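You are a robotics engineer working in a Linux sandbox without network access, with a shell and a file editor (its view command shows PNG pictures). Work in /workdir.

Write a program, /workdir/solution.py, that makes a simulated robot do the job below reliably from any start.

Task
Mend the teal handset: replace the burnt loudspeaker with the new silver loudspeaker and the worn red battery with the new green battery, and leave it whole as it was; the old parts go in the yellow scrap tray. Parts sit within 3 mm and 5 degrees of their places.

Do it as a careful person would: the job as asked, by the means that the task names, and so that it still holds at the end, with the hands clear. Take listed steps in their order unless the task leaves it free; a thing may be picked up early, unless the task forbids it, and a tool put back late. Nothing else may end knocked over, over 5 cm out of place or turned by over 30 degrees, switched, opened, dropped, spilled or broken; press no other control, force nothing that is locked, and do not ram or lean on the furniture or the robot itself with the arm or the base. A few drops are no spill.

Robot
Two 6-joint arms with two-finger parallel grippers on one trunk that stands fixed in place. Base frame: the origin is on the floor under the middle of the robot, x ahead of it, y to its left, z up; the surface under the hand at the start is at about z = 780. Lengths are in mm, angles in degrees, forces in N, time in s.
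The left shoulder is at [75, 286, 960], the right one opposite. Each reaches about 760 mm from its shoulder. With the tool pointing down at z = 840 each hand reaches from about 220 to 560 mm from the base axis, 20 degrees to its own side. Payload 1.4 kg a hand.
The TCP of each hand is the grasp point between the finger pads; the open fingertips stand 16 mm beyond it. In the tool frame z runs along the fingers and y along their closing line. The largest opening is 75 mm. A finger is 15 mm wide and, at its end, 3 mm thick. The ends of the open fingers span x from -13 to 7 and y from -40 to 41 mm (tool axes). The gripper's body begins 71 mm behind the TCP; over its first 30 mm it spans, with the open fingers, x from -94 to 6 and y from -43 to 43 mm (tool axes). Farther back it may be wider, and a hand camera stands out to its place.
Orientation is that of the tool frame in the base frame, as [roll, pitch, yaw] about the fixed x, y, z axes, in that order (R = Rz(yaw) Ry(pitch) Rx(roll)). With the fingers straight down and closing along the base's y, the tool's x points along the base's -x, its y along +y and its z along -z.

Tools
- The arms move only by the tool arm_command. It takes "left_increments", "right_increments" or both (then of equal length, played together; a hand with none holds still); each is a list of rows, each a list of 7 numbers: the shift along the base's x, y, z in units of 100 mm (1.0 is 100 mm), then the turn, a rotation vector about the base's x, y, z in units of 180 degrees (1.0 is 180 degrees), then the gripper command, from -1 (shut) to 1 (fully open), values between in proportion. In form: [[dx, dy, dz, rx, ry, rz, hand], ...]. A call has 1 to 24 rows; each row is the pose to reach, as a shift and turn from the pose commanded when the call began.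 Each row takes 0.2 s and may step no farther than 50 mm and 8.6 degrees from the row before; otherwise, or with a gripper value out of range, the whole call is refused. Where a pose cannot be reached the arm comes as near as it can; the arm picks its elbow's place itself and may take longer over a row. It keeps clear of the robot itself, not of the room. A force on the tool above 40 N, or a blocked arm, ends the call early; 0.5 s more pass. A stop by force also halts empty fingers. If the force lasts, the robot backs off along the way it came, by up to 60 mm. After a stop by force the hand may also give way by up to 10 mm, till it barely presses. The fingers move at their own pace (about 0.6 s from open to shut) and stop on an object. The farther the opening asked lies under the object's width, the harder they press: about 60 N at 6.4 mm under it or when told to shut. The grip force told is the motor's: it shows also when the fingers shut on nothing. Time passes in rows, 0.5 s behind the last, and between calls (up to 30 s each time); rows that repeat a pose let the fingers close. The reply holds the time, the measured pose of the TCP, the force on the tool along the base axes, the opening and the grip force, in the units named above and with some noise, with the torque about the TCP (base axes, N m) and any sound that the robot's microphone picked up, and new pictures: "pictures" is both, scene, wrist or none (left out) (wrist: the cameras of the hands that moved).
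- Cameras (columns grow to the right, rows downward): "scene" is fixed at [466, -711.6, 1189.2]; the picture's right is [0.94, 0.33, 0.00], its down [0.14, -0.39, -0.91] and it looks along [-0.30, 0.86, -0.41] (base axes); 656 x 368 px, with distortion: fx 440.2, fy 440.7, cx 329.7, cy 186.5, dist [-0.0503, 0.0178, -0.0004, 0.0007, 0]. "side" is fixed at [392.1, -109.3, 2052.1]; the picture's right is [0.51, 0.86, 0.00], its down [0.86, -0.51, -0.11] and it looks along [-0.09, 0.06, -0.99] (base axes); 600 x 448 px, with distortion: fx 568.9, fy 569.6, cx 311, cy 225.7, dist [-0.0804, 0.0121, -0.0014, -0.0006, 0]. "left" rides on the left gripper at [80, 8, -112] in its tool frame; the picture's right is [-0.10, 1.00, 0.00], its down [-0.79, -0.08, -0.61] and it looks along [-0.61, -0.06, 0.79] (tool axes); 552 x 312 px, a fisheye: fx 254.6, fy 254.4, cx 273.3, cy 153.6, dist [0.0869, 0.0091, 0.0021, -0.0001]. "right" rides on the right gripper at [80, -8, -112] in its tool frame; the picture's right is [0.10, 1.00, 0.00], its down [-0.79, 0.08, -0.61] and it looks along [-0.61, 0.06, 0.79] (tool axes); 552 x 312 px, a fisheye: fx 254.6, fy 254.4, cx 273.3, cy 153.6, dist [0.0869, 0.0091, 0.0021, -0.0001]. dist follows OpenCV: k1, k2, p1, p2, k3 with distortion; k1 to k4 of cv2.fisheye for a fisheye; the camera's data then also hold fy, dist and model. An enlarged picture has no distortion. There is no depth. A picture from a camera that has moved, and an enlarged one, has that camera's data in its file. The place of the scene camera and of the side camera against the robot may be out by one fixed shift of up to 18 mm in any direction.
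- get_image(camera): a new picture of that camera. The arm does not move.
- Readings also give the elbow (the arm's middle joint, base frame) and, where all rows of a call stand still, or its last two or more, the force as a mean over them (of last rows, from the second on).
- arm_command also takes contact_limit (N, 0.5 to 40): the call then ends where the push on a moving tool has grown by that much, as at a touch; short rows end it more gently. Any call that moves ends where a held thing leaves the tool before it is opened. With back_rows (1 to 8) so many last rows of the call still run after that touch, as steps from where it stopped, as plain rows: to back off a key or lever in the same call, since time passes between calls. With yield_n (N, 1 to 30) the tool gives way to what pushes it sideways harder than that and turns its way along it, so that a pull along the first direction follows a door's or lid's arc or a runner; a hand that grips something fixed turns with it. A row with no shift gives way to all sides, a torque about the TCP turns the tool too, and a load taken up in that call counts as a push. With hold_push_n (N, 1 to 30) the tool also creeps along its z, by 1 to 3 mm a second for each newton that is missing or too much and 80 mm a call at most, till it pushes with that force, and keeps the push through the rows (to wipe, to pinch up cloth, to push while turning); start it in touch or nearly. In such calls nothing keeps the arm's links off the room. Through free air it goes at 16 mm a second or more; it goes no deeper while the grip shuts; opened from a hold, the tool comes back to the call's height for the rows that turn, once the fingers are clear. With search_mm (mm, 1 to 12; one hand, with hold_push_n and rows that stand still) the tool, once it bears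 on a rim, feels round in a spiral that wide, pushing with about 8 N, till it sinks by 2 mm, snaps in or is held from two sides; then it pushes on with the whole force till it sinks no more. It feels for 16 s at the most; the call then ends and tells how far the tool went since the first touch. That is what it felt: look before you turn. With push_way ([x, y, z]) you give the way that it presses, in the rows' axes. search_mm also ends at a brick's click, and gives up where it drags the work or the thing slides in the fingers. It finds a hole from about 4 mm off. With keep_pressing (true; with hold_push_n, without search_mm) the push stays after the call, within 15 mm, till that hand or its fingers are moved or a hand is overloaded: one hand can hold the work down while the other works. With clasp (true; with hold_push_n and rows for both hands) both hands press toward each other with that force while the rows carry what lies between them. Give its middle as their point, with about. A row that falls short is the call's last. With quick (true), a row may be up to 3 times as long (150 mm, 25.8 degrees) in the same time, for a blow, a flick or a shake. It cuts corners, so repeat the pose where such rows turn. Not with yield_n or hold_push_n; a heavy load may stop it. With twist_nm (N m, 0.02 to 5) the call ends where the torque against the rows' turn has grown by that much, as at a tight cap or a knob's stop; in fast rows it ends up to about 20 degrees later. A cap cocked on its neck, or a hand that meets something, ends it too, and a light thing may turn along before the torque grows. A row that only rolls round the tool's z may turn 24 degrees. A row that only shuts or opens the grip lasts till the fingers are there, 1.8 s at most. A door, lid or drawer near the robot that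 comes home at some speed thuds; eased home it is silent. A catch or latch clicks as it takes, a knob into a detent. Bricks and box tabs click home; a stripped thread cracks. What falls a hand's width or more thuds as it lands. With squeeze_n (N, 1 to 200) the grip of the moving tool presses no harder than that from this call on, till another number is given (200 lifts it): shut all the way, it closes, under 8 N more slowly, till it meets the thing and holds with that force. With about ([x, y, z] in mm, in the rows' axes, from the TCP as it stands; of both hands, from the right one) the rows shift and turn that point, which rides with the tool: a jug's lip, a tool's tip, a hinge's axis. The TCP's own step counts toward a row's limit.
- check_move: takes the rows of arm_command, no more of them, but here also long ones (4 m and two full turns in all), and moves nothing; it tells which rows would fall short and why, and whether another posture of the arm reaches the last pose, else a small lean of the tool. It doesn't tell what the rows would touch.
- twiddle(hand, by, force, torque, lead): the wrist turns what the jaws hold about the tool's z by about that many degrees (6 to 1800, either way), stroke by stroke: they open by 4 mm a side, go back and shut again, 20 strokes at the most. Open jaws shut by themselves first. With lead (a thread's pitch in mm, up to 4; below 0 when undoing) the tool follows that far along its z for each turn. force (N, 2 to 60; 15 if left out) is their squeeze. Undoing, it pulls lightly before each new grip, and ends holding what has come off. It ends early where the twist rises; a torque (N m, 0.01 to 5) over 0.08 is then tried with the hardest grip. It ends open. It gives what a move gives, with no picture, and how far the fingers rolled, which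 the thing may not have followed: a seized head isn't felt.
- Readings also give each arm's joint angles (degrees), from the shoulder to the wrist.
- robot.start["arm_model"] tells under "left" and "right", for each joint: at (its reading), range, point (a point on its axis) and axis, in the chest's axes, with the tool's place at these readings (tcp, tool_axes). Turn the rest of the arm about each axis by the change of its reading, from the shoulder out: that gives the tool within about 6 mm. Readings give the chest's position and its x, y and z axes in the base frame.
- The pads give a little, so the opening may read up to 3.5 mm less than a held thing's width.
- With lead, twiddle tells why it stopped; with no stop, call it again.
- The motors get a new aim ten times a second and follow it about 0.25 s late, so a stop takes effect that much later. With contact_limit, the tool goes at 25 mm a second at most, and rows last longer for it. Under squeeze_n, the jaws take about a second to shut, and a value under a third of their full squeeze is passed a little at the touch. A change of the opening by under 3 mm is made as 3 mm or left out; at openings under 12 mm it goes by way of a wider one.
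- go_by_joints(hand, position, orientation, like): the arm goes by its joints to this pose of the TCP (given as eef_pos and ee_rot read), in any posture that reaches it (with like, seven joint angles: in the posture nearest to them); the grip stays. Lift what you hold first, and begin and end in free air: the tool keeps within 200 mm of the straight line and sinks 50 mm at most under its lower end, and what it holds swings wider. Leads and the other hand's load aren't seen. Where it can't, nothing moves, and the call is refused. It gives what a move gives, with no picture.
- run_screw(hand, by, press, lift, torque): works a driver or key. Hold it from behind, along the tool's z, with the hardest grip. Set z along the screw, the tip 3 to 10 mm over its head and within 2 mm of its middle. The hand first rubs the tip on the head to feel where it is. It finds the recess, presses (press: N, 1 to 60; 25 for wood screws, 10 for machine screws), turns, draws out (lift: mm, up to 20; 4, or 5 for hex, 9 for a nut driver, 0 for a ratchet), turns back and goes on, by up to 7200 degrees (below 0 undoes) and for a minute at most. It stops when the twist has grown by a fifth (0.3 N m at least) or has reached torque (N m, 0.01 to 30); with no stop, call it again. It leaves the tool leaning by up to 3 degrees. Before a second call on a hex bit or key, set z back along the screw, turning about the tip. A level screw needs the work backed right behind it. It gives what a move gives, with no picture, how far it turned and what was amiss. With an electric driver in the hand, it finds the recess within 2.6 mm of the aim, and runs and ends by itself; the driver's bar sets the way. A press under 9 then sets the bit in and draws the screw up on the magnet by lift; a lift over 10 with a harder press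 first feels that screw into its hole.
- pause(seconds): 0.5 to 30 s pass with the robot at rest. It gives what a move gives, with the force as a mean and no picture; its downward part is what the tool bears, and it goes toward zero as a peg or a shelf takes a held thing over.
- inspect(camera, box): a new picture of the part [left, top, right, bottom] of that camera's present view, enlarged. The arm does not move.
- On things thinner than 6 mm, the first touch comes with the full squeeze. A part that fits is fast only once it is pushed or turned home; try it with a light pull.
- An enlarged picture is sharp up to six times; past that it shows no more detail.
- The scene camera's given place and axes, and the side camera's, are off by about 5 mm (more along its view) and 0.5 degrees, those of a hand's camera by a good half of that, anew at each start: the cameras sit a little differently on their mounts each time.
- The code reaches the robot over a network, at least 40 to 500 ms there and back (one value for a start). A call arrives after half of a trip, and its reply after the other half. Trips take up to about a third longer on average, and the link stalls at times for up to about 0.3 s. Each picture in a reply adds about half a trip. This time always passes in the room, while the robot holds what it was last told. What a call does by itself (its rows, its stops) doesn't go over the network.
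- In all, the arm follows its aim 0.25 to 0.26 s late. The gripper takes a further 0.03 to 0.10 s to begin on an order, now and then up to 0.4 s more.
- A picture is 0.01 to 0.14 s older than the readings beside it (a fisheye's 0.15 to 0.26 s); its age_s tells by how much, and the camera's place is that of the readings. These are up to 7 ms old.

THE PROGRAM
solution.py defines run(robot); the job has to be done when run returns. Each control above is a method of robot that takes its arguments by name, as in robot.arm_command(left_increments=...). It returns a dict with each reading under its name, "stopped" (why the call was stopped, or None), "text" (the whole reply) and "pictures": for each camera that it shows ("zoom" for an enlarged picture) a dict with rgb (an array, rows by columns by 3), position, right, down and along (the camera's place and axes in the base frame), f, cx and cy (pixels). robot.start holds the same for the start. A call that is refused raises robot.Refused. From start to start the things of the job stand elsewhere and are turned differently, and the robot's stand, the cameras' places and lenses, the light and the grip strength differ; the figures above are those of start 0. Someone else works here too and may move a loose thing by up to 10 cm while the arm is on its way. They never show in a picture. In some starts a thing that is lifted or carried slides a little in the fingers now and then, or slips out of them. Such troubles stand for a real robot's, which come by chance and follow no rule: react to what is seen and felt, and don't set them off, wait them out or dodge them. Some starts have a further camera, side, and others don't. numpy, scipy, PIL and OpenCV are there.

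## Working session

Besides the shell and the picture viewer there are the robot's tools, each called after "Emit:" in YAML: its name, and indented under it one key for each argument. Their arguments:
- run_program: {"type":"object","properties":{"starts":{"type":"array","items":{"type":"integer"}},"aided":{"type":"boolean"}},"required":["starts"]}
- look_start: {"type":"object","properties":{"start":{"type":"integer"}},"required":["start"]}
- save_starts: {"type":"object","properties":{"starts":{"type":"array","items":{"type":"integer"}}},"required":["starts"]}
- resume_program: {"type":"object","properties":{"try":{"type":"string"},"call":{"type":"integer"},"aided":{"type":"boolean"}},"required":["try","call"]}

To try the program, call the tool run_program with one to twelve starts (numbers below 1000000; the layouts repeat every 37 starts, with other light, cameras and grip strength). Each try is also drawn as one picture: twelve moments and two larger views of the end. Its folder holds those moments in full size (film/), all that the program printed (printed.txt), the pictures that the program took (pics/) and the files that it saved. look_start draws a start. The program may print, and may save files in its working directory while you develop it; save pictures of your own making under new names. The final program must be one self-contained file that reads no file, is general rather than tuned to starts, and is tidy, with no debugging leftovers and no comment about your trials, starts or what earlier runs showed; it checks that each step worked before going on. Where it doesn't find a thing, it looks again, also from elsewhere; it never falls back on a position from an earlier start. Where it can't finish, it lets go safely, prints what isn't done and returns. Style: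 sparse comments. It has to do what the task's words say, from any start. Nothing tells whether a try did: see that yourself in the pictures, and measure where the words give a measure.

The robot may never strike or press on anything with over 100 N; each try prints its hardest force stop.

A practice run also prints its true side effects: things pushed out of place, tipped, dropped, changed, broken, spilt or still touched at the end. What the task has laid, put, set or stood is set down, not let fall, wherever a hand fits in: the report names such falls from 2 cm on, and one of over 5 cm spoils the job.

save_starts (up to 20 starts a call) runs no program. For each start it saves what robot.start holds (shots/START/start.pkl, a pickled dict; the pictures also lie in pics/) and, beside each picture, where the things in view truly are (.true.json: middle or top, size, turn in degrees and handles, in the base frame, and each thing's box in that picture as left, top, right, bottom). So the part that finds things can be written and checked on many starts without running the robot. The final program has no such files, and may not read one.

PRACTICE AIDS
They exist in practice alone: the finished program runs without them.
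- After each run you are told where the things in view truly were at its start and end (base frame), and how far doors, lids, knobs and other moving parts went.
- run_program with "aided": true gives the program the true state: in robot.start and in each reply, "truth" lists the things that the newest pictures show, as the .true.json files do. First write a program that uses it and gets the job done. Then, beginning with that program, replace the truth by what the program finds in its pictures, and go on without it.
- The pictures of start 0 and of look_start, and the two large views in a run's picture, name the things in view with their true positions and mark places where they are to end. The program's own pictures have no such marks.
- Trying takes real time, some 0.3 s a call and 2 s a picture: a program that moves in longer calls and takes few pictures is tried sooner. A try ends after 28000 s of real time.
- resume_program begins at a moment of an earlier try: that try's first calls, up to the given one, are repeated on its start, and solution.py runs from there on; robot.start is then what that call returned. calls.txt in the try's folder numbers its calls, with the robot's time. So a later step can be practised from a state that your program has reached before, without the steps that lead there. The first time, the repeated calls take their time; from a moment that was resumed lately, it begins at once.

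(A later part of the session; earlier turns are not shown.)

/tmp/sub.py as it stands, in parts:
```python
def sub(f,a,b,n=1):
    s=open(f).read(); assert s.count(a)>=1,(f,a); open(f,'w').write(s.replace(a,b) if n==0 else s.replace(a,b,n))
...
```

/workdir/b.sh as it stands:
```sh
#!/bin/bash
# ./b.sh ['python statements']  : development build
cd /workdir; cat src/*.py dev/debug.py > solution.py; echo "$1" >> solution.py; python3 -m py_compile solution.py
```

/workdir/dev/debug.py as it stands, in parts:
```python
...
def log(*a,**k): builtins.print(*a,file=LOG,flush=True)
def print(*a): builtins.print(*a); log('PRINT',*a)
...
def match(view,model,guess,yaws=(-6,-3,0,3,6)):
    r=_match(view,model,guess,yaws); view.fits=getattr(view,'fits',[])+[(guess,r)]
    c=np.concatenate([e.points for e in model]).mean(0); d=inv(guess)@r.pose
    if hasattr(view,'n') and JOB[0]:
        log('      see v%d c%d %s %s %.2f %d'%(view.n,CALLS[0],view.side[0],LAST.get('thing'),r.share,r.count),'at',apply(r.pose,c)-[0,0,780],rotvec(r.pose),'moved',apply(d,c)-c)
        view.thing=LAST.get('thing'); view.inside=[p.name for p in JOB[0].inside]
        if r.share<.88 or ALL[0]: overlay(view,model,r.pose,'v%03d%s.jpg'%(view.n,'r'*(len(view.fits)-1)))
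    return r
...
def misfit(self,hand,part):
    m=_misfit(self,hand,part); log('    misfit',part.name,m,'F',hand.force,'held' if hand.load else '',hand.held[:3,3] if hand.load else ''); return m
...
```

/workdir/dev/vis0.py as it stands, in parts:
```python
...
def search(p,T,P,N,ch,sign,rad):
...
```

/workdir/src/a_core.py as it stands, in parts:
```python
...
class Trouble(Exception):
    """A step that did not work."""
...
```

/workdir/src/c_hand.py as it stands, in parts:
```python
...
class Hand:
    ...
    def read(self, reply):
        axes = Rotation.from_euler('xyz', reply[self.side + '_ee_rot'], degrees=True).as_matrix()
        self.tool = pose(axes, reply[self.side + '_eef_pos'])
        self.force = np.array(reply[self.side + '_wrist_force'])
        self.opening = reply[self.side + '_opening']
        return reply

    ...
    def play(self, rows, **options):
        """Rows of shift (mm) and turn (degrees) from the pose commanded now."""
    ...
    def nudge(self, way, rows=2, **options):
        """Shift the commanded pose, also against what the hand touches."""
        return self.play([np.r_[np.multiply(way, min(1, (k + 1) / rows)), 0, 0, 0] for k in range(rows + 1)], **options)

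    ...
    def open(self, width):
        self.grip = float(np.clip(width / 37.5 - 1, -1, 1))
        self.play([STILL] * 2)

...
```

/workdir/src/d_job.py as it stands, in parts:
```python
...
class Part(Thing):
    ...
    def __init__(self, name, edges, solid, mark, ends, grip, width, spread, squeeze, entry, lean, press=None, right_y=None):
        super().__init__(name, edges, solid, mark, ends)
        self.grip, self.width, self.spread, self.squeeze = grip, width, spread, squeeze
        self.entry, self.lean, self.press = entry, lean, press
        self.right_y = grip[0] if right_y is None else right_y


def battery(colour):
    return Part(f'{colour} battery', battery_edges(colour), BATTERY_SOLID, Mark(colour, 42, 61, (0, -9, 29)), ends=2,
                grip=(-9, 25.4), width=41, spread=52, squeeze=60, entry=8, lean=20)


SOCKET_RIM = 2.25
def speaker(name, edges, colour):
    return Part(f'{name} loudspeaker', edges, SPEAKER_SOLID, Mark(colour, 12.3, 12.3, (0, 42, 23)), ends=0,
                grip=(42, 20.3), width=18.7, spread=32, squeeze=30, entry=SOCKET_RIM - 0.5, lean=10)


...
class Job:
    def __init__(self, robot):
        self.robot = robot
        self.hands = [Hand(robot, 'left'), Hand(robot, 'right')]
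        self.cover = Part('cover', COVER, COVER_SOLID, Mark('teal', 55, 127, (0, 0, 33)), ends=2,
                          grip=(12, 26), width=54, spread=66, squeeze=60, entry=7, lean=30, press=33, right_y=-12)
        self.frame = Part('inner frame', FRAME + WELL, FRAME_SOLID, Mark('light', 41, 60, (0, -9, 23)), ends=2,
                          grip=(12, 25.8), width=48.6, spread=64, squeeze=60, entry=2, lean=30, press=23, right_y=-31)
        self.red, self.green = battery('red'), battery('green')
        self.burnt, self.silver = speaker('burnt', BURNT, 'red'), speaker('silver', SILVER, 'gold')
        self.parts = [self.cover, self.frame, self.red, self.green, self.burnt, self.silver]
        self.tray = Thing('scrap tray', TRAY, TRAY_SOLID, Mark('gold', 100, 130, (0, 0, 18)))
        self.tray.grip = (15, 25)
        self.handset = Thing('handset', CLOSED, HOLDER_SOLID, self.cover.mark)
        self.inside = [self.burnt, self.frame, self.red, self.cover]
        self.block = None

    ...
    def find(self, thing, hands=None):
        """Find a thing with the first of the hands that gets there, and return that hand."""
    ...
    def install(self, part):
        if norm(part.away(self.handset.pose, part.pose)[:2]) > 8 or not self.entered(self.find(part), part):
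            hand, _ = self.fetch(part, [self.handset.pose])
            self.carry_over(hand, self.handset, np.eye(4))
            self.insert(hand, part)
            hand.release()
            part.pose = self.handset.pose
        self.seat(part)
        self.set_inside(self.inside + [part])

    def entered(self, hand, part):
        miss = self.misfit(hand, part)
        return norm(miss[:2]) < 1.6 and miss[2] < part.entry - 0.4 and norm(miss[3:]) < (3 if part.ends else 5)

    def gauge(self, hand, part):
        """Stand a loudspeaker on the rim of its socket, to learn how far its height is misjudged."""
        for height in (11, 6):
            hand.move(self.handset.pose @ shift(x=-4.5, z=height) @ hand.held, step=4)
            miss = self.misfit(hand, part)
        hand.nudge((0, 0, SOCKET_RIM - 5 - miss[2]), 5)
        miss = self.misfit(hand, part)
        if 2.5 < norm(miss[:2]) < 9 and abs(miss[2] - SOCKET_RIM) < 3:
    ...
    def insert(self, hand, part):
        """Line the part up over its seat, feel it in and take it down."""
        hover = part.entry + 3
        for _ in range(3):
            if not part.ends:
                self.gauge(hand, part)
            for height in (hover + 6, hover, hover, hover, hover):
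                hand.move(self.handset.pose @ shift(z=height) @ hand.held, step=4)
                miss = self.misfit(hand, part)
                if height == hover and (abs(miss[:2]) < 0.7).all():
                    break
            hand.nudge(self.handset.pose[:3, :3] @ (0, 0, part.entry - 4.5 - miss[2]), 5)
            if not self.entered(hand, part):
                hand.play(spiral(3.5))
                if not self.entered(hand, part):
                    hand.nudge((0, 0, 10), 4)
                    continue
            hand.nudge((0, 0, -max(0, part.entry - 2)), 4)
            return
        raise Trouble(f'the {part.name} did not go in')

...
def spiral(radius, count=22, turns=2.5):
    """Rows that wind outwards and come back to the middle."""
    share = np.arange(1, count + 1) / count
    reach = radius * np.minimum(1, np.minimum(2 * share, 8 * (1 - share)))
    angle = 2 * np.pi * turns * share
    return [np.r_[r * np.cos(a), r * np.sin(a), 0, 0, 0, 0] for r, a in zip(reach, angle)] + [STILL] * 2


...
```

```bash
cd /workdir && cat > dev/takes.py <<'EOF'
import sys,glob,re
for f in sorted(sum([glob.glob('runs/%s/log.txt'%a) for a in sys.argv[1:]],[])):
    L=open(f).read().split('\n'); out=[]
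    for i,l in enumerate(L):
        m=re.match(r'  \* take c\d+ (\w+) .*?(left|right) lean (\d+)',l)
        if not m: continue
        n=0; F=0; ops=[]; j=i+1
        while j<len(L) and not re.match(r'  \* (take|lay|carry|pull|let_go)',L[j]):
            a=L[j]; j+=1
            k=re.search(r' n(\d+) \[(.*?)\] -> \[(.*?)\] F \[(.*?)\] op ([\d.]+)',a)
            if 'see v' in a and not ops: n+=1
            if k:
                if k[1]=='3' and not any(float(x) for x in k[2].split()): ops.append(k[5]+('!' if 'stopped' in a else ''))
                elif not ops: F=float(k[4].split()[2])
        out.append('%s/%s%s n%d F%.0f%s'%(m[1][:3],m[2][0],m[3],n,F,'' if len(ops)==1 else ' '+','.join(ops)))
    print(f.split('/')[1][:12],' | '.join(out))
EOF
python3 dev/takes.py '042_*' '043_*'
```

```text
042_start1 cov/l6 n5 F1 | red/l10 n5 F0 | inn/l6 n5 F2 | inn/l6 n4 F-0 | bur/l0 n4 F1 | sil/r22 n15 F0  | sil/r22 n4 F1 | sil/l0 n6 F-1 | sil/l4 n5 F-1 | inn/l2 n3 F1  | inn/l2 n3 F-1  | inn/l2 n4 F2 | gre/r18 n4 F-1 | gre/l8 n4 F1 | cov/l4 n5 F1
042_start10 cov/l0 n4 F1 | red/l0 n4 F3 | inn/l0 n5 F1 | bur/l0 n6 F0 | sil/r0 n7 F-2 | inn/l0 n5 F0 | gre/r0 n4 F0 | cov/l0 n4 F1
042_start11 cov/l0 n4 F1 | red/l0 n5 F1 | inn/l0 n4 F0 | bur/l0 n4 F0 23.2,18.8 | sil/r0 n4 F0 | sil/l0 n5 F0 | inn/l0 n4 F-0 | gre/r20 n4 F1 | cov/l0 n4 F1
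042_start12 cov/l0 n4 F1 | cov/l0 n5 F-0 | cov/l0 n5 F0 | cov/l0 n4 F-0 | cov/l0 n5 F0
042_start13 cov/r0 n6 F1 | red/r0 n4 F1 | red/l8 n4 F0 | inn/l18 n6 F-0 | bur/r4 n5 F-1 | bur/l8 n9 F-0 | bur/l8 n6 F0 | sil/r4 n5 F1 | inn/l18 n8 F0 | gre/r0 n5 F0 | cov/r0 n4 F0 | cov/r0 n4 F-0 | cov/r0 n4 F1 | cov/r0 n5 F0 | cov/r0 n6 F0
042_start14 cov/l0 n4 F0 | red/l0 n4 F1 | inn/l0 n7 F-0 | bur/l0 n4 F1 23.2,18.6 | sil/r0 n4 F-0 | sil/l0 n4 F1 | inn/l0 n4 F2 | gre/r6 n5 F-0 | cov/l0 n3 F-0  | cov/l0 n3 F-0  | cov/l0 n5 F-0
042_start15 cov/r0 n5 F-0 | red/r0 n6 F-0 | red/l6 n5 F0 | inn/l18 n4 F-1 | bur/l10 n6 F1 | sil/r4 n4 F0 | inn/l18 n4 F1 | gre/r0 n5 F-0 | cov/r0 n5 F0
042_start22 cov/r2 n6 F0 | red/r10 n4 F4 | inn/r0 n4 F-0 | bur/l8 n10 F-0 | sil/r0 n7 F1 | inn/l14 n4 F-0 | gre/r0 n6 F1 | cov/l14 n5 F1
042_start7 cov/l0 n4 F-0 | red/l0 n15 F8  | red/l0 n4 F3 | inn/l0 n4 F1 | bur/l0 n5 F-0 23.4,18.7 | sil/r0 n5 F0 | sil/l0 n4 F1 | sil/l0 n9 F2 20.9,20.9,20.9 | inn/l0 n5 F0 51.1,48.6 | gre/r4 n4 F0 | cov/l0 n4 F1
043_start12 cov/l0 n5 F1 | red/l0 n4 F1 | inn/l0 n4 F0 | bur/l0 n5 F1 23.5,23.5,18.7 | sil/r0 n4 F0 | sil/l0 n5 F0 | inn/l0 n5 F0 51.3,48.6 | gre/r0 n6 F-2 | gre/l0 n5 F0 | cov/l0 n4 F0
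043_start13 cov/r0 n4 F0 | red/r0 n4 F3 | red/l8 n4 F0 | inn/l18 n5 F2 | bur/r4 n4 F-0 | bur/l8 n5 F0 | sil/r4 n5 F-1 | sil/r4 n8 F-0 | inn/r10 n6 F1 | gre/r0 n6 F0 | cov/r0 n4 F1
043_start16 cov/l6 n4 F1 | red/l10 n4 F2 | inn/l6 n4 F-0 | bur/l0 n5 F0 23.2,23.2,18.6 | sil/r0 n7 F-0 | inn/l6 n5 F1 52.8,48.6! | gre/r0 n4 F0 | cov/l6 n4 F4
043_start17 cov/l0 n5 F1 | red/l0 n4 F-1 | inn/l0 n6 F0 | bur/l0 n5 F0 23.3,18.7 | sil/r0 n5 F1 | inn/l0 n4 F0 | gre/r0 n4 F1 | cov/l0 n4 F2
043_start22 cov/r2 n4 F1 | red/r10 n5 F3 | inn/r0 n4 F1 | bur/l8 n4 F-1 | sil/r0 n5 F0 | sil/r0 n5 F0 | sil/r0 n5 F0 | inn/l14 n3 F-0  | inn/l14 n3 F0  | inn/l14 n5 F0 | gre/r0 n4 F-0 | cov/l14 n4 F1
043_start7 cov/l0 n4 F1 | red/l0 n4 F1 | inn/l0 n6 F2 | bur/l0 n4 F-1 | sil/r0 n4 F0 | sil/l0 n4 F1 | inn/l0 n5 F1 | gre/r4 n5 F1 | cov/l0 n4 F1
```

```bash
cd /workdir && awk '/^STEP 9/,/^STEP 10/' runs/043_start22/log.txt | grep -v -E "pause" | sed -n 1,60p | cut -c1-170; grep PRINT runs/04[23]_*/log.txt | cut -c6-150 | grep -v mended
```

```text
STEP 9 call 603
  * install c603 inner frame
  * take c603 inner frame left lean 14 yaw 0
  * find c603 inner frame 
        c604 r t611 n14 [-142.2 -432.9   85. ] -> [ 264.7 -482.4  187. ] F [-2.8  0.9 -1.2] op 74.5 q111/70
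        c606 l t616 n15 [  36.1 -506.5  -85.3] -> [301.7 -32.4 102.4] F [-1.4  4.3 -0.4] op 75.1 q72/66
      see v208 c608 l inner_frame 0.99 199 at [297.53 -44.09   7.61] [ 0.49  0.45 -0.36] moved [-0.26 -3.33 -0.28]
        c609 l t618 n2 [  0.7  -1.9 -46.9] -> [302.4 -32.8  56.3] F [ 1.7 -1.8 -0.3] op 65.3 q94/41
      see v209 c611 l inner_frame 0.12 24 at [292.53 -41.     4.86] [ 0.05  0.9  -1.01] moved [-4.99  3.03 -2.82]
      see v209 c611 l inner_frame 0.14 26 at [293.89 -27.12  25.52] [   3.63    3.51 -176.11] moved [  1.33 -24.43  17.73]
PRINT Trying again: the inner frame is not where it was.
  * let_go c611
        c612 l t621 n2 [-1.1  0.4 32.8] -> [302.7 -32.8  89.1] F [ 0.3 -0.2 -0.8] op 65.3 q90/47
  * install c613 inner frame
  * take c613 inner frame left lean 14 yaw 0
  * find c613 inner frame 
        c614 l t623 n2 [ 0.9 -1.3 15. ] -> [303.7 -33.8 106.2] F [-2.3  4.3  0.1] op 75.1 q70/67
      see v210 c616 l inner_frame 0.11 22 at [302.67 -40.07   7.61] [ 1.37 -1.04 -1.27] moved [5.12 4.06 0.  ]
      see v210 c616 l inner_frame 0.12 24 at [306.79 -54.46  -4.28] [  0.83  -1.13 179.33] moved [-11.98   3.08 -11.73]
      see v212 c618 l inner_frame 0.95 160 at [ 301.25 -143.48    6.57] [ 0.52  0.69 -0.38] moved [ 0.96 -0.63 -1.1 ]
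PRINT Trying again: the inner frame has been moved.
  * let_go c618
  * install c618 inner frame
  * take c618 inner frame left lean 14 yaw 0
  * find c618 inner frame 
        c619 l t627 n3 [  3.5 -93.9  -0.1] -> [ 306.8 -126.   106.7] F [-1.8  5.5 -0.3] op 75.1 q45/70
      see v213 c621 l inner_frame 0.98 197 at [ 302.13 -144.1     9.02] [ 0.22  0.47 -0.43] moved [ 0.85 -0.59  2.46]
        c622 l t629 n2 [  1.6  -5.8 -47.6] -> [ 309.7 -133.2   58.3] F [ 3.2 -5.3  0.2] op 64.9 q57/56
      see v214 c625 l inner_frame 0.97 195 at [ 304.02 -144.7     9.64] [ 0.15  0.42 -0.33] moved [ 1.89 -0.59  0.64]
        c626 l t633 n2 [  1.4  -0.7 -18.2] -> [ 311.4 -133.9   42. ] F [-0.8 -0.3  0.7] op 64.9 q59/53
      see v215 c628 l inner_frame 0.95 190 at [ 304.1  -144.52    9.11] [ 0.22  0.46 -0.3 ] moved [ 0.09  0.19 -0.53]
        c629 l t635 n4 [ -0.4   0.2 -12.4] -> [ 311.1 -134.    29.1] F [-0.8 -0.3  0.6] op 64.9 q62/50
      see v216 c631 l inner_frame 0.95 191 at [ 304.03 -145.05    9.03] [ 0.23  0.52 -0.27] moved [-0.07 -0.54 -0.08]
        c632 l t638 n1 [-0.4 -0.4 -0.4] -> [ 311.  -134.2   27.5] F [-0.7  2.3  0.3] op 64.9 q61/50
      see v217 c634 l inner_frame 0.95 191 at [ 303.95 -145.37    8.99] [ 0.23  0.48 -0.3 ] moved [-0.08 -0.32 -0.04]
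        c635 l t640 n3 [0. 0. 0.] -> [ 311.  -134.5   27.8] F [-0.2 -1.7  1.6] op 48.6 q61/50
        c636 l t642 n5 [ 0.6 -0.3 42.3] -> [ 311.  -134.5   67.9] F [-0.2  0.5 -0.4] op 48.6 q55/58
      see v218 c638 l inner_frame 0.95 191 at [ 304.79 -145.31   48.99] [ 0.29  0.54 -0.44] moved [ 0.76  0.13 -0.07]
  * carry_over c638 left handset 
        c639 l t645 n6 [97.8 47.3  0.9] -> [408.2 -86.2  71.3] F [-3.6  3.4 -0.4] op 48.6 q40/67
      see v219 c641 l inner_frame 0.96 192 at [402.33 -97.11  52.76] [ 0.07  0.18 -0.48] moved [ 0.14 -0.12  0.12]
      see v220 c642 l handset 1.00 157 at [400.51 -91.18  17.18] [ 0.2   0.3  -0.89] moved [-0.94 -3.26 -0.83]
  * insert c642 left inner frame
        c643 l t648 n4 [ -0.7  -3.5 -14.1] -> [407.9 -89.7  56.5] F [-4.2  4.7 -1.6] op 48.6 q41/65
      see v221 c645 l inner_frame 0.96 192 at [ 401.55 -100.54   38.02] [ 0.3   0.38 -0.71] moved [-0.16 -0.03  0.03]
      see v222 c646 l handset 1.00 147 at [400.31 -91.68  17.31] [ 0.23  0.33 -0.9 ] moved [-0.19 -0.51  0.13]
    misfit inner frame [-0.03  1.24 11.11  0.07  0.06  0.2 ] F [-2.1  2.6 -0.1] held [ 0.13  9.53 26.91]
        c647 l t651 n2 [-0.  -0.7 -6. ] -> [407.4 -91.4  51.5] F [-2.3  2.4 -0.4] op 48.6 q41/64
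      see v223 c649 l inner_frame 0.96 192 at [ 400.7  -102.23   32.82] [ 0.25  0.38 -0.76] moved [-0.33  0.02  0.07]
      see v224 c650 l handset 1.00 143 at [400.   -91.95  17.3 ] [ 0.19  0.35 -0.93] moved [-0.31 -0.27 -0.02]
    misfit inner frame [-0.52 -0.23  5.92  0.06  0.03  0.16] F [-1.9  1.8 -0.3] held [ 0.46  9.51 26.83]
        c651 l t654 n6 [-0.1  0.  -8.4] -> [407.8 -90.4  45.7] F [ 2.6 -3.2  8.8] op 48.6 q43/62
      see v225 c653 l inner_frame 0.95 191 at [ 401.51 -101.43   26.97] [ 0.25  0.19 -0.61] moved [ 0.32 -0.18 -0.03]
      see v226 c654 l handset 1.00 119 at [400.74 -91.21  16.29] [ 0.38  0.5  -0.87] moved [ 0.73  0.75 -1.01]
    misfit inner frame [-0.45 -0.15  1.1  -0.13 -0.31  0.26] F [ 2.6 -3.1  7.5] held [ 0.14  9.69 26.86]
        c655 l t657 n5 [0. 0. 0.] -> [407.7 -90.5  45.7] F [ 2.4 -2.5  7.1] op 48.6 q43/62
        c656 l t659 n2 [0. 0. 0.] -> [408.  -90.1  46.2] F [1.8 0.3 0.4] op 63.6 q43/62
        c657 l t660 n2 [ 0.3  0.9 46.7] -> [408.6 -92.5  89.3] F [-4.3  4.6 -1. ] op 63.6 q30/74
  * seat c658 inner frame
  * find c658 inner frame
042_start1/log.txt:PRINT Trying again: the holder was not made out.
042_start1/log.txt:PRINT Trying again: the fingers did not get round the silver loudspeaker.
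042_start1/log.txt:PRINT Trying again: the silver loudspeaker does not lie in its seat.
042_start1/log.txt:PRINT Trying again: the inner frame is not where it was.
042_start1/log.txt:PRINT Trying again: the inner frame has been moved.
042_start12/log.txt:PRINT Trying again: the holder was not made out.
042_start12/log.txt:PRINT Trying again: the holder was not made out.
042_start12/log.txt:PRINT Trying again: the holder was not made out.
042_start12/log.txt:PRINT Trying again: the holder was not made out.
042_start12/log.txt:PRINT Trying again: the holder was not made out.
042_start12/log.txt:PRINT Stopped, as it failed 5 times. Not done: take the cover off; scrap the red battery; take the inner frame off; scrap the
042_start13/log.txt:PRINT Trying again: the burnt loudspeaker is not where it was.
042_start13/log.txt:PRINT Trying again: the silver loudspeaker does not lie in its seat.
042_start13/log.txt:PRINT Trying again: the cover did not go in.
042_start13/log.txt:PRINT Trying again: the cover did not go in.
042_start13/log.txt:PRINT Trying again: the cover did not go in.
042_start13/log.txt:PRINT Trying again: the cover does not lie in its seat.
042_start13/log.txt:PRINT Trying again: the handset is not where it was.
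042_start13/log.txt:PRINT Stopped, as it failed 5 times. Not done: fit the cover; check that the red battery is still in the tray; check that the
042_start14/log.txt:PRINT Trying again: the cover is not where it was.
042_start14/log.txt:PRINT Trying again: the cover has been moved.
042_start7/log.txt:PRINT Trying again: the fingers did not get round the handset.
042_start7/log.txt:PRINT Trying again: the silver loudspeaker does not lie in its seat.
042_start7/log.txt:PRINT Trying again: the grip on the silver loudspeaker was not right.
043_start13/log.txt:PRINT Trying again: the silver loudspeaker did not go in.
043_start22/log.txt:PRINT Trying again: the silver loudspeaker did not go in.
043_start22/log.txt:PRINT Trying again: the silver loudspeaker did not go in.
043_start22/log.txt:PRINT Trying again: the inner frame is not where it was.
043_start22/log.txt:PRINT Trying again: the inner frame has been moved.
```

```bash
cd /workdir && cat /tmp/sub.py; python3 - <<'EOF'
exec(open('/tmp/sub.py').read())
sub(D,"grip=(-9, 25.4)","grip=(-9, 26.2)")
sub(D,"grip=(42, 20.3)","grip=(42, 21.3)")
sub(D,"grip=(12, 26), width=54","grip=(12, 26.8), width=54")
sub(D,"grip=(12, 25.8)","grip=(12, 27.3)")
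sub(D,'''        self.right_y = grip[0] if right_y is None else right_y
''','''        self.right_y = grip[0] if right_y is None else right_y

    def entered(self, miss):
        return norm(miss[:2]) < 1.6 and miss[2] < self.entry - 0.4 and norm(miss[3:]) < (3 if self.ends else 5)
''')
sub(D,'''or not self.entered(self.find(part), part):''','''or not part.entered(self.misfit(self.find(part), part)):''')
sub(D,'''    def entered(self, hand, part):
        miss = self.misfit(hand, part)
        return norm(miss[:2]) < 1.6 and miss[2] < part.entry - 0.4 and norm(miss[3:]) < (3 if part.ends else 5)

''','')
sub(D,'''            if not self.entered(hand, part):
                hand.play(spiral(3.5))
                if not self.entered(hand, part):
                    hand.nudge((0, 0, 10), 4)
                    continue
            hand.nudge((0, 0, -max(0, part.entry - 2)), 4)
            return
''','''            miss = self.misfit(hand, part)
            if not part.entered(miss):
                hand.play(spiral(3.5))
                miss = self.misfit(hand, part)
            # The fingertips may stand on the socket's rim and keep a centred loudspeaker from sinking.
            if part.entered(miss) or (not part.ends and norm(miss[:2]) < 0.7 and miss[2] < SOCKET_RIM + 0.6):
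                hand.nudge((0, 0, -max(0, part.entry - 2)), 4)
                return
            hand.nudge((0, 0, 10), 4)
''')
sub(D,'''        if not self.entered(hand, part):
            raise Trouble(f'the {part.name} does not lie''','''        if not part.entered(self.misfit(hand, part)):
            raise Trouble(f'the {part.name} does not lie''')
EOF
grep -n "entered" src/*.py; ./b.sh 'TRIES=6'
```

```text
def sub(f,a,b,n=1):
    s=open(f).read(); assert s.count(a)>=1,(f,a); open(f,'w').write(s.replace(a,b) if n==0 else s.replace(a,b,n))
def between(f,a,b,new):
    s=open(f).read(); i=s.index(a); j=s.index(b,i); open(f,'w').write(s[:i]+new+s[j:])
A,B,C,D=['/workdir/src/%s.py'%n for n in ('a_core','b_models','c_hand','d_job')]
G='/workdir/dev/debug.py'
src/d_job.py:34:    def entered(self, miss):
src/d_job.py:376:        if norm(part.away(self.handset.pose, part.pose)[:2]) > 8 or not part.entered(self.misfit(self.find(part), part)):
src/d_job.py:410:            if not part.entered(miss):
src/d_job.py:414:            if part.entered(miss) or (not part.ends and norm(miss[:2]) < 0.7 and miss[2] < SOCKET_RIM + 0.6):
src/d_job.py:423:        if not part.entered(self.misfit(hand, part)):
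```

Emit:
run_program:
  starts: [18,19,20,21,23,37,38,39]

```text
start 18: the program ran to its end; ended at 535 s after 509 calls; force stops 0; side effects: none; picture: runs/044_start18/film.png
truly, at the start (base frame, mm): silver loudspeaker middle [360.0, -82.0, 797.0], turned -118.0 degrees; green battery middle [333.0, -133.0, 797.0], turned -118.0 degrees; teal handset middle [410.0, 100.0, 797.0], turned -90.0 degrees; inner frame middle [410.0, 100.0, 805.0], turned -90.0 degrees; teal cover middle [410.0, 100.0, 809.0], turned -90.0 degrees; yellow scrap tray top [405.0, 290.0, 784.0], turned -90.0 degrees; spares block middle [338.0, -111.0, 787.0], turned -118.0 degrees; yellow scrap tray middle [405.0, 290.0, 790.0], turned -90.0 degrees; steel phone holder middle [410.0, 100.0, 789.0], turned -90.0 degrees; soldering iron middle [565.0, 226.0, 811.0], turned 0.0 degrees; iron rest middle [565.0, 235.0, 800.0], turned -90.0 degrees; speaker board middle [525.0, 100.0, 781.0], turned -90.0 degrees; iron cord middle [552.0, 498.0, 786.0]; brass wool middle [675.0, 200.0, 794.0]; brass wool pot middle [675.0, 200.0, 795.0], turned -90.0 degrees; screw dish middle [695.0, 300.0, 787.0], turned -90.0 degrees
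truly, at the end (base frame, mm): silver loudspeaker middle [410.0, 141.0, 800.0], turned -91.0 degrees; green battery middle [410.0, 91.0, 806.0], turned -90.0 degrees; teal handset middle [410.0, 100.0, 797.0], turned -90.0 degrees; inner frame middle [410.0, 100.0, 805.0], turned -90.0 degrees; teal cover middle [410.0, 100.0, 809.0], turned -90.0 degrees; burnt loudspeaker middle [405.0, 333.0, 787.0], turned -90.0 degrees; worn red battery middle [405.0, 275.0, 787.0], turned -90.0 degrees; yellow scrap tray top [405.0, 290.0, 784.0], turned -90.0 degrees; yellow scrap tray middle [405.0, 290.0, 790.0], turned -90.0 degrees; iron cord middle [552.0, 498.0, 786.0]; spares block middle [338.0, -111.0, 787.0], turned -118.0 degrees; soldering iron middle [565.0, 226.0, 811.0], turned 0.0 degrees; SIM adapter middle [632.0, 523.0, 781.0], turned 4.0 degrees; station heat knob middle [649.0, 514.0, 807.0], turned to -120.0 degrees (shut -120.0, open 120.0); iron rest middle [565.0, 235.0, 800.0], turned -90.0 degrees
truly, parts that move: station heat knob turns from -120 (shut) to 120 (open) degrees: -120 at the start, -120 to -120 on the way, -120 at the end; top drawer slides from 0 (shut) to 273 (open) mm: 0 at the start, 0 to 0 on the way, 0 at the end
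The handset is mended and the old parts are in the scrap tray.

start 19: the program ran to its end; ended at 583 s after 567 calls; force stops 0; side effects: none; picture: runs/044_start19/film.png
truly, at the start (base frame, mm): silver loudspeaker middle [343.0, -127.0, 797.0], turned -59.0 degrees; green battery middle [373.0, -177.0, 797.0], turned -59.0 degrees; teal handset middle [410.0, 50.0, 797.0], turned -90.0 degrees; inner frame middle [410.0, 50.0, 805.0], turned -90.0 degrees; teal cover middle [410.0, 50.0, 809.0], turned -90.0 degrees; yellow scrap tray top [405.0, 240.0, 784.0], turned -90.0 degrees; yellow scrap tray middle [405.0, 240.0, 790.0], turned -90.0 degrees; steel phone holder middle [410.0, 50.0, 789.0], turned -90.0 degrees; soldering iron middle [565.0, 176.0, 811.0], turned 0.0 degrees; iron rest middle [565.0, 185.0, 800.0], turned -90.0 degrees; speaker board middle [525.0, 50.0, 781.0], turned -90.0 degrees; spares block middle [356.0, -161.0, 787.0], turned -59.0 degrees; iron cord middle [552.0, 448.0, 786.0]; brass wool middle [675.0, 150.0, 794.0]; brass wool pot middle [675.0, 150.0, 795.0], turned -90.0 degrees; screw dish middle [695.0, 250.0, 787.0], turned -90.0 degrees
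truly, at the end (base frame, mm): silver loudspeaker middle [410.0, 90.0, 800.0], turned -91.0 degrees; green battery middle [410.0, 38.0, 806.0], turned -90.0 degrees; teal handset middle [410.0, 47.0, 797.0], turned -90.0 degrees; inner frame middle [410.0, 47.0, 805.0], turned -90.0 degrees; teal cover middle [410.0, 47.0, 809.0], turned -90.0 degrees; burnt loudspeaker middle [404.0, 281.0, 787.0], turned -90.0 degrees; worn red battery middle [404.0, 228.0, 787.0], turned -90.0 degrees; yellow scrap tray top [405.0, 240.0, 784.0], turned -90.0 degrees; yellow scrap tray middle [405.0, 240.0, 790.0], turned -90.0 degrees; iron cord middle [552.0, 448.0, 786.0]; spares block middle [356.0, -161.0, 787.0], turned -59.0 degrees; soldering iron middle [565.0, 176.0, 811.0], turned 0.0 degrees
Trying again: the inner frame is not where it was.
Trying again: the inner frame has been moved.
The handset is mended and the old parts are in the scrap tray.

start 20: the program ran to its end; ended at 693 s after 552 calls; force stops 0; side effects: none; picture: runs/044_start20/film.png
truly, at the start (base frame, mm): silver loudspeaker middle [370.0, -158.0, 797.0], turned -69.0 degrees; green battery middle [391.0, -212.0, 797.0], turned -69.0 degrees; teal handset middle [460.0, 0.0, 797.0], turned -90.0 degrees; inner frame middle [460.0, 0.0, 805.0], turned -90.0 degrees; teal cover middle [460.0, 0.0, 809.0], turned -90.0 degrees; yellow scrap tray top [455.0, 190.0, 784.0], turned -90.0 degrees; spares block middle [377.0, -193.0, 787.0], turned -69.0 degrees; steel phone holder middle [460.0, 0.0, 789.0], turned -90.0 degrees; yellow scrap tray middle [455.0, 190.0, 790.0], turned -90.0 degrees; speaker board middle [575.0, 0.0, 781.0], turned -90.0 degrees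; soldering iron middle [615.0, 126.0, 811.0], turned 0.0 degrees; iron rest middle [615.0, 135.0, 800.0], turned -90.0 degrees
truly, at the end (base frame, mm): silver loudspeaker middle [460.0, 42.0, 800.0], turned -90.0 degrees; green battery middle [460.0, -9.0, 806.0], turned -90.0 degrees; teal handset middle [460.0, 0.0, 797.0], turned -90.0 degrees; inner frame middle [460.0, 0.0, 805.0], turned -90.0 degrees; teal cover middle [460.0, 0.0, 809.0], turned -90.0 degrees; burnt loudspeaker middle [455.0, 233.0, 787.0], turned -91.0 degrees; worn red battery middle [453.0, 178.0, 787.0], turned -90.0 degrees; yellow scrap tray top [455.0, 190.0, 784.0], turned -90.0 degrees; spares block middle [377.0, -193.0, 787.0], turned -69.0 degrees; iron cord middle [602.0, 398.0, 786.0]; yellow scrap tray middle [455.0, 190.0, 790.0], turned -90.0 degrees
truly, parts that move: station heat knob turns from -120 (shut) to 120 (open) degrees: -120 at the start, -120 to -120 on the way, -120 at the end; top drawer slides from 0 (shut) to 273 (open) mm: 0 at the start, 0 to 0 on the way, 0 at the end
Trying again: the inner frame is not where it was.
Trying again: the inner frame has been moved.
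The handset is mended and the old parts are in the scrap tray.

start 21: the program ran to its end; ended at 712 s after 515 calls; force stops 0; side effects: none; picture: runs/044_start21/film.png
truly, at the start (base frame, mm): silver loudspeaker middle [520.0, -181.0, 797.0], turned -62.0 degrees; green battery middle [547.0, -232.0, 797.0], turned -62.0 degrees; teal handset middle [460.0, 0.0, 797.0], turned -90.0 degrees; inner frame middle [460.0, 0.0, 805.0], turned -90.0 degrees; teal cover middle [460.0, 0.0, 809.0], turned -90.0 degrees; yellow scrap tray top [455.0, 190.0, 784.0], turned -90.0 degrees; steel phone holder middle [460.0, 0.0, 789.0], turned -90.0 degrees; yellow scrap tray middle [455.0, 190.0, 790.0], turned -90.0 degrees; speaker board middle [575.0, 0.0, 781.0], turned -90.0 degrees; soldering iron middle [615.0, 126.0, 811.0], turned 0.0 degrees; iron rest middle [615.0, 135.0, 800.0], turned -90.0 degrees; spares block middle [531.0, -216.0, 787.0], turned -62.0 degrees
truly, at the end (base frame, mm): silver loudspeaker middle [459.0, 41.0, 800.0], turned -89.0 degrees; green battery middle [460.0, -10.0, 806.0], turned -90.0 degrees; teal handset middle [459.0, 0.0, 797.0], turned -90.0 degrees; inner frame middle [459.0, 0.0, 805.0], turned -90.0 degrees; teal cover middle [459.0, 0.0, 809.0], turned -90.0 degrees; burnt loudspeaker middle [456.0, 234.0, 787.0], turned -90.0 degrees; worn red battery middle [456.0, 178.0, 787.0], turned -90.0 degrees; yellow scrap tray top [455.0, 190.0, 784.0], turned -90.0 degrees; yellow scrap tray middle [455.0, 190.0, 790.0], turned -90.0 degrees; iron cord middle [602.0, 398.0, 786.0]; spares block middle [531.0, -216.0, 787.0], turned -62.0 degrees
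The handset is mended and the old parts are in the scrap tray.

start 23: the simulator could not run this start; take another

start 37: the program ran to its end; ended at 892 s after 641 calls; force stops 0; side effects: none; picture: runs/044_start37/film.png
truly, at the start (base frame, mm): silver loudspeaker middle [360.0, -188.0, 797.0], turned -60.0 degrees; green battery middle [389.0, -238.0, 797.0], turned -60.0 degrees; teal handset middle [360.0, 0.0, 797.0], turned -90.0 degrees; inner frame middle [360.0, 0.0, 805.0], turned -90.0 degrees; teal cover middle [360.0, 0.0, 809.0], turned -90.0 degrees; yellow scrap tray top [355.0, 190.0, 784.0], turned -90.0 degrees; spares block middle [373.0, -222.0, 787.0], turned -60.0 degrees; steel phone holder middle [360.0, 0.0, 789.0], turned -90.0 degrees; yellow scrap tray middle [355.0, 190.0, 790.0], turned -90.0 degrees; speaker board middle [475.0, 0.0, 781.0], turned -90.0 degrees; soldering iron middle [515.0, 126.0, 811.0], turned 0.0 degrees; iron rest middle [515.0, 135.0, 800.0], turned -90.0 degrees; brass wool middle [625.0, 100.0, 794.0]; brass wool pot middle [625.0, 100.0, 795.0], turned -90.0 degrees; yellow cloth middle [661.0, -234.0, 783.0], its own corners [[580.0, -162.0, 787.0], [590.0, -309.0, 783.0], [737.0, -304.0, 784.0], [724.0, -161.0, 783.0]], 100% lying open; spare battery middle [672.0, -75.0, 782.0], turned 94.0 degrees
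truly, at the end (base frame, mm): silver loudspeaker middle [359.0, 41.0, 800.0], turned -90.0 degrees; green battery middle [360.0, -10.0, 806.0], turned -90.0 degrees; teal handset middle [359.0, -1.0, 797.0], turned -90.0 degrees; inner frame middle [359.0, -1.0, 805.0], turned -90.0 degrees; teal cover middle [359.0, -1.0, 809.0], turned -90.0 degrees; burnt loudspeaker middle [354.0, 232.0, 787.0], turned -90.0 degrees; worn red battery middle [354.0, 176.0, 787.0], turned -90.0 degrees; yellow scrap tray top [355.0, 190.0, 784.0], turned -90.0 degrees; iron cord middle [502.0, 398.0, 786.0]; spares block middle [373.0, -222.0, 787.0], turned -60.0 degrees; yellow scrap tray middle [355.0, 190.0, 790.0], turned -90.0 degrees; SIM adapter middle [582.0, 423.0, 781.0], turned 4.0 degrees; station heat knob middle [599.0, 414.0, 807.0], turned to -120.0 degrees (shut -120.0, open 120.0); plastic card middle [616.0, 456.0, 780.0], turned -178.0 degrees; sticker film middle [628.0, 504.0, 781.0], turned -166.0 degrees; SIM adapter middle [646.0, 546.0, 780.0], turned -147.0 degrees
truly, parts that move: station heat knob turns from -120 (shut) to 120 (open) degrees: -120 at the start, -120 to -120 on the way, -120 at the end
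Trying again: the silver loudspeaker did not go in.
The handset is mended and the old parts are in the scrap tray.

start 38: the program ran to its end; ended at 610 s after 545 calls; force stops 0; side effects: none; picture: runs/044_start38/film.png
truly, at the start (base frame, mm): silver loudspeaker middle [569.0, -84.0, 797.0], turned -102.0 degrees; green battery middle [557.0, -141.0, 797.0], turned -102.0 degrees; teal handset middle [510.0, 100.0, 797.0], turned -90.0 degrees; inner frame middle [510.0, 100.0, 805.0], turned -90.0 degrees; teal cover middle [510.0, 100.0, 809.0], turned -90.0 degrees; yellow scrap tray top [505.0, 290.0, 784.0], turned -90.0 degrees; yellow scrap tray middle [505.0, 290.0, 790.0], turned -90.0 degrees; steel phone holder middle [510.0, 100.0, 789.0], turned -90.0 degrees; soldering iron middle [665.0, 226.0, 811.0], turned 0.0 degrees; speaker board middle [625.0, 100.0, 781.0], turned -90.0 degrees; iron rest middle [665.0, 235.0, 800.0], turned -90.0 degrees
truly, at the end (base frame, mm): silver loudspeaker middle [510.0, 142.0, 800.0], turned -90.0 degrees; green battery middle [510.0, 91.0, 806.0], turned -90.0 degrees; teal handset middle [510.0, 100.0, 797.0], turned -90.0 degrees; inner frame middle [510.0, 100.0, 805.0], turned -90.0 degrees; teal cover middle [510.0, 100.0, 809.0], turned -90.0 degrees; burnt loudspeaker middle [506.0, 332.0, 787.0], turned -90.0 degrees; worn red battery middle [506.0, 278.0, 787.0], turned -90.0 degrees; yellow scrap tray top [505.0, 290.0, 784.0], turned -90.0 degrees; yellow scrap tray middle [505.0, 290.0, 790.0], turned -90.0 degrees; iron cord middle [652.0, 498.0, 786.0]
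truly, parts that move: top drawer slides from 0 (shut) to 273 (open) mm: 0 at the start, 0 to 0 on the way, 0 at the end
The handset is mended and the old parts are in the scrap tray.

start 39: the simulator could not run this start; take another
```

```bash
cd /workdir; ls runs/044_start23 runs/044_start39 2>&1 | head -20; tail -5 runs/044_start23/log.txt runs/044_start39/log.txt 2>&1 | cut -c1-200; python3 dev/takes.py '044_*'; awk '/^STEP 8/,/^STEP 9/' runs/044_start37/log.txt | grep -E "misfit|PRINT|\* |STEP" | cut -c1-150
```

```text
runs/044_start23:
log.txt
pics
printed.txt
solution.py
v007.jpg
v023.jpg
v114.jpg
v116.jpg
v118.jpg

runs/044_start39:
log.txt
pics
printed.txt
solution.py
v024.jpg
v033.jpg
v041.jpg
v077.jpg
tail: option used in invalid context -- 5
044_start18 cov/l0 n4 F1 | red/l0 n6 F-0 | inn/l0 n4 F0 | bur/l0 n5 F1 | sil/l4 n7 F0 | inn/l0 n4 F0 | gre/l18 n6 F1 | cov/l0 n5 F1
044_start19 cov/l0 n5 F2 | red/l0 n4 F0 | inn/l0 n6 F0 | bur/l0 n5 F0 | sil/r0 n4 F1 | sil/l0 n7 F-1 | inn/l0 n3 F1  | inn/l0 n3 F-1  | inn/l0 n4 F2 | gre/r4 n6 F1 | cov/l0 n5 F0
044_start20 cov/l14 n9 F-0 | red/l20 n6 F0 | inn/l14 n4 F1 | bur/l8 n4 F-0 | sil/r0 n6 F-1 | sil/l8 n5 F1 | inn/r0 n3 F0  | inn/r0 n9 F1  | inn/r0 n5 F2 | gre/r6 n4 F1 | cov/l16 n4 F0
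044_start21 cov/l4 n5 F0 | red/l10 n4 F1 | inn/l6 n4 F0 | bur/l0 n4 F0 | sil/r0 n5 F1 | sil/l0 n4 F-0 | inn/l4 n5 F0 | gre/r6 n5 F0 | cov/l4 n4 F1
044_start23 cov/l0 n5 F-0 | red/l0 n4 F0 | inn/l0 n6 F-1 | bur/l0 n4 F-0 | sil/r0 n4 F0 | sil/l0 n6 F-1 | inn/l0 n5 F1 | gre/r0 n6 F-1 | gre/l0 n6 F0
044_start37 cov/l0 n4 F1 | red/l0 n4 F0 | inn/l0 n4 F1 | bur/l0 n4 F1 | sil/r0 n4 F2 | sil/l0 n4 F1 | inn/l0 n4 F1 | gre/r0 n4 F1 | cov/l0 n4 F1
044_start38 cov/l6 n6 F-1 | red/l10 n4 F1 | inn/l4 n5 F0 | bur/l0 n4 F-0 23.5,18.7 | sil/r22 n5 F-1 | sil/l0 n4 F2 | inn/l4 n5 F1 | gre/r16 n7 F0 | gre/l10 n5 F0 | cov/l4 n4 F0
044_start39 cov/l4 n6 F0 | red/l10 n5 F-0 | inn/l6 n6 F-0 | bur/l0 n4 F1 | sil/r0 n6 F0 | sil/l0 n4 F0 | inn/l4 n3 F0  | inn/l4 n3 F-0  | inn/l4 n4 F0 | gre/r8 n6 F1 | cov/l6 n5 F-1
STEP 8 call 215
  * install c215 silver loudspeaker
  * take c215 silver loudspeaker right lean 0 yaw 0
  * find c215 silver loudspeaker 
  * carry_over c233 right handset 
  * insert c238 right silver loudspeaker
  * gauge c238 right silver loudspeaker
    misfit silver loudspeaker [-5.02 -0.77  9.81 -0.26  0.2   0.01] F [ 1.3  1.8 -0.6] held [ 0.23 41.97 19.66]
    misfit silver loudspeaker [-4.05  0.75  6.74  0.06  0.26  0.02] F [-1.8 -1.2 -0.1] held [ 0.19 41.52 19.85]
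    misfit silver loudspeaker [-4.17  0.59  2.15  0.61  0.07 -0.01] F [1.2 2.8 8. ] held [ 0.24 42.05 19.92]
    misfit silver loudspeaker [-4.13  0.5   5.75  0.47  0.17  0.01] F [-0.6  0.2 -1.1] held [ 0.18 41.95 19.58]
    misfit silver loudspeaker [-1.02  1.51 11.67  0.23  0.2   0.05] F [-1.9 -2.7  0. ] held [ 0.08 42.17 19.46]
    misfit silver loudspeaker [-1.19 -0.86  2.37  0.06  0.07  0.01] F [2.7 2.8 0.3] held [ 0.05 41.96 19.59]
    misfit silver loudspeaker [ 0.45  1.07  5.23  0.37 -0.29  0.01] F [-1.8 -1.6  0. ] held [ 0.18 42.24 19.6 ]
    misfit silver loudspeaker [ 0.4   0.76  4.58  0.02  0.17 -0.07] F [-0.1  0.2 -0.6] held [-0.09 41.86 19.82]
    misfit silver loudspeaker [ 0.41  0.76  4.34 -0.08  0.34 -0.08] F [-0.1  0.   0.3] held [-0.11 41.77 20.14]
    misfit silver loudspeaker [-0.08 -0.55  1.66 -0.34  0.32 -0.03] F [1.5 3.5 5.8] held [ 0.17 42.23 19.45]
    misfit silver loudspeaker [ 0.49 -1.17  1.7  -0.37 -0.05 -0.01] F [-1.3 -1.8  3.9] held [-0.01 42.07 19.64]
  * gauge c283 right silver loudspeaker
    misfit silver loudspeaker [-3.74 -0.89  8.59 -0.54 -0.17  0.05] F [2.  1.9 0.2] held [ 0.05 41.92 19.7 ]
    misfit silver loudspeaker [-4.64 -0.85  6.12 -0.24 -0.07  0.05] F [ 0.4  1.3 -0.3] held [-0.06 42.05 19.74]
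    misfit silver loudspeaker [-4.44 -0.69  2.34  0.41 -0.32  0.02] F [3.4 3.7 7. ] held [ 0.02 42.06 19.45]
    misfit silver loudspeaker [-3.92  0.1   6.78  0.61 -0.36  0.02] F [-0.6  1.  -1. ] held [ 0.36 41.61 19.89]
    misfit silver loudspeaker [-0.45  1.39 11.92  0.26  0.14  0.02] F [-0.5  0.2  0.1] held [ 0.05 41.77 19.83]
    misfit silver loudspeaker [ 0.    0.02  4.84  0.25 -0.17 -0.02] F [ 0.9  1.3 -0.6] held [ 0.33 41.81 19.4 ]
    misfit silver loudspeaker [-0.38 -0.42  1.41  0.24 -0.32 -0.02] F [1.9 2.4 4.1] held [ 0.22 41.86 19.86]
    misfit silver loudspeaker [-0.15 -0.81  1.59  0.32  0.02 -0.18] F [1.1 2.7 5.4] held [ 0.41 42.1  19.72]
  * gauge c316 right silver loudspeaker
    misfit silver loudspeaker [-3.57 -0.19  9.7   0.32 -0.22 -0.09] F [ 1.2  2.7 -0.4] held [-0.01 41.82 19.56]
    misfit silver loudspeaker [-4.27 -0.45  7.47 -0.01 -0.02  0.  ] F [-0.1 -0.9  0.3] held [ 0.3  42.07 19.76]
    misfit silver loudspeaker [-4.21 -0.36  2.04  0.65 -0.27  0.03] F [2.  3.3 6.6] held [ 0.25 42.18 19.87]
    misfit silver loudspeaker [-3.99 -0.39  5.93  0.51 -0.13  0.1 ] F [-1.4 -0.5 -1.5] held [ 0.04 42.23 19.37]
    misfit silver loudspeaker [-1.09  1.29 11.27  0.25 -0.18  0.11] F [-1.8 -0.8 -0.4] held [-0.   41.92 19.42]
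    misfit silver loudspeaker [-0.09 -0.41  5.13  0.05  0.06  0.01] F [-0.4 -1.1 -0.1] held [-0.01 41.88 19.63]
    misfit silver loudspeaker [-0.27 -1.42  1.9   0.14 -0.06  0.07] F [2.4 3.5 6.8] held [ 0.13 42.   19.5 ]
    misfit silver loudspeaker [-0.22 -1.48  2.08 -0.32  0.34  0.01] F [1.6 3.  4.9] held [-0.19 42.06 19.44]
PRINT Trying again: the silver loudspeaker did not go in.
  * let_go c349
  * lay c349 right 
  * install c361 silver loudspeaker
  * take c361 silver loudspeaker left lean 0 yaw 0
  * find c361 silver loudspeaker 
  * carry_over c384 left handset 
  * insert c389 left silver loudspeaker
  * gauge c389 left silver loudspeaker
    misfit silver loudspeaker [-4.7   2.39 11.12  0.06 -0.1  -0.03] F [-0.4 -0.2 -0.5] held [-0.   42.94 22.08]
    misfit silver loudspeaker [-4.21  0.92  7.14  0.03 -0.13 -0.14] F [-0.1 -0.3  0.4] held [ 0.04 43.   22.14]
    misfit silver loudspeaker [-3.85  0.41  1.88 -0.31  0.11 -0.34] F [ 2.5 -3.   8.9] held [ 0.06 42.83 21.82]
    misfit silver loudspeaker [-5.04  1.21  6.04 -0.62  0.33 -0.31] F [ 0.4  0.2 -0.5] held [-0.   42.96 21.31]
    misfit silver loudspeaker [-0.45 -1.52 10.81 -0.4   0.18 -0.1 ] F [-1.9  0.2 -0.7] held [-0.17 42.77 21.48]
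    misfit silver loudspeaker [-0.39  0.45  5.94  0.21  0.39 -0.04] F [-0.5 -0.5  0.9] held [-0.15 42.91 21.77]
    misfit silver loudspeaker [ 0.27  0.08 -0.51 -0.35  0.06 -0.09] F [ 2.  -1.8  5.8] held [-0.38 42.96 21.62]
  * seat c421 silver loudspeaker
  * find c421 silver loudspeaker
    misfit silver loudspeaker [ 0.14  0.38 -0.    0.36  0.58 -0.1 ] F [-1.   0.8  0.4]  
    misfit silver loudspeaker [ 0.13  0.38 -0.    0.28  0.61 -0.1 ] F [-1.   0.8  0.4]  
STEP 9 call 428
```

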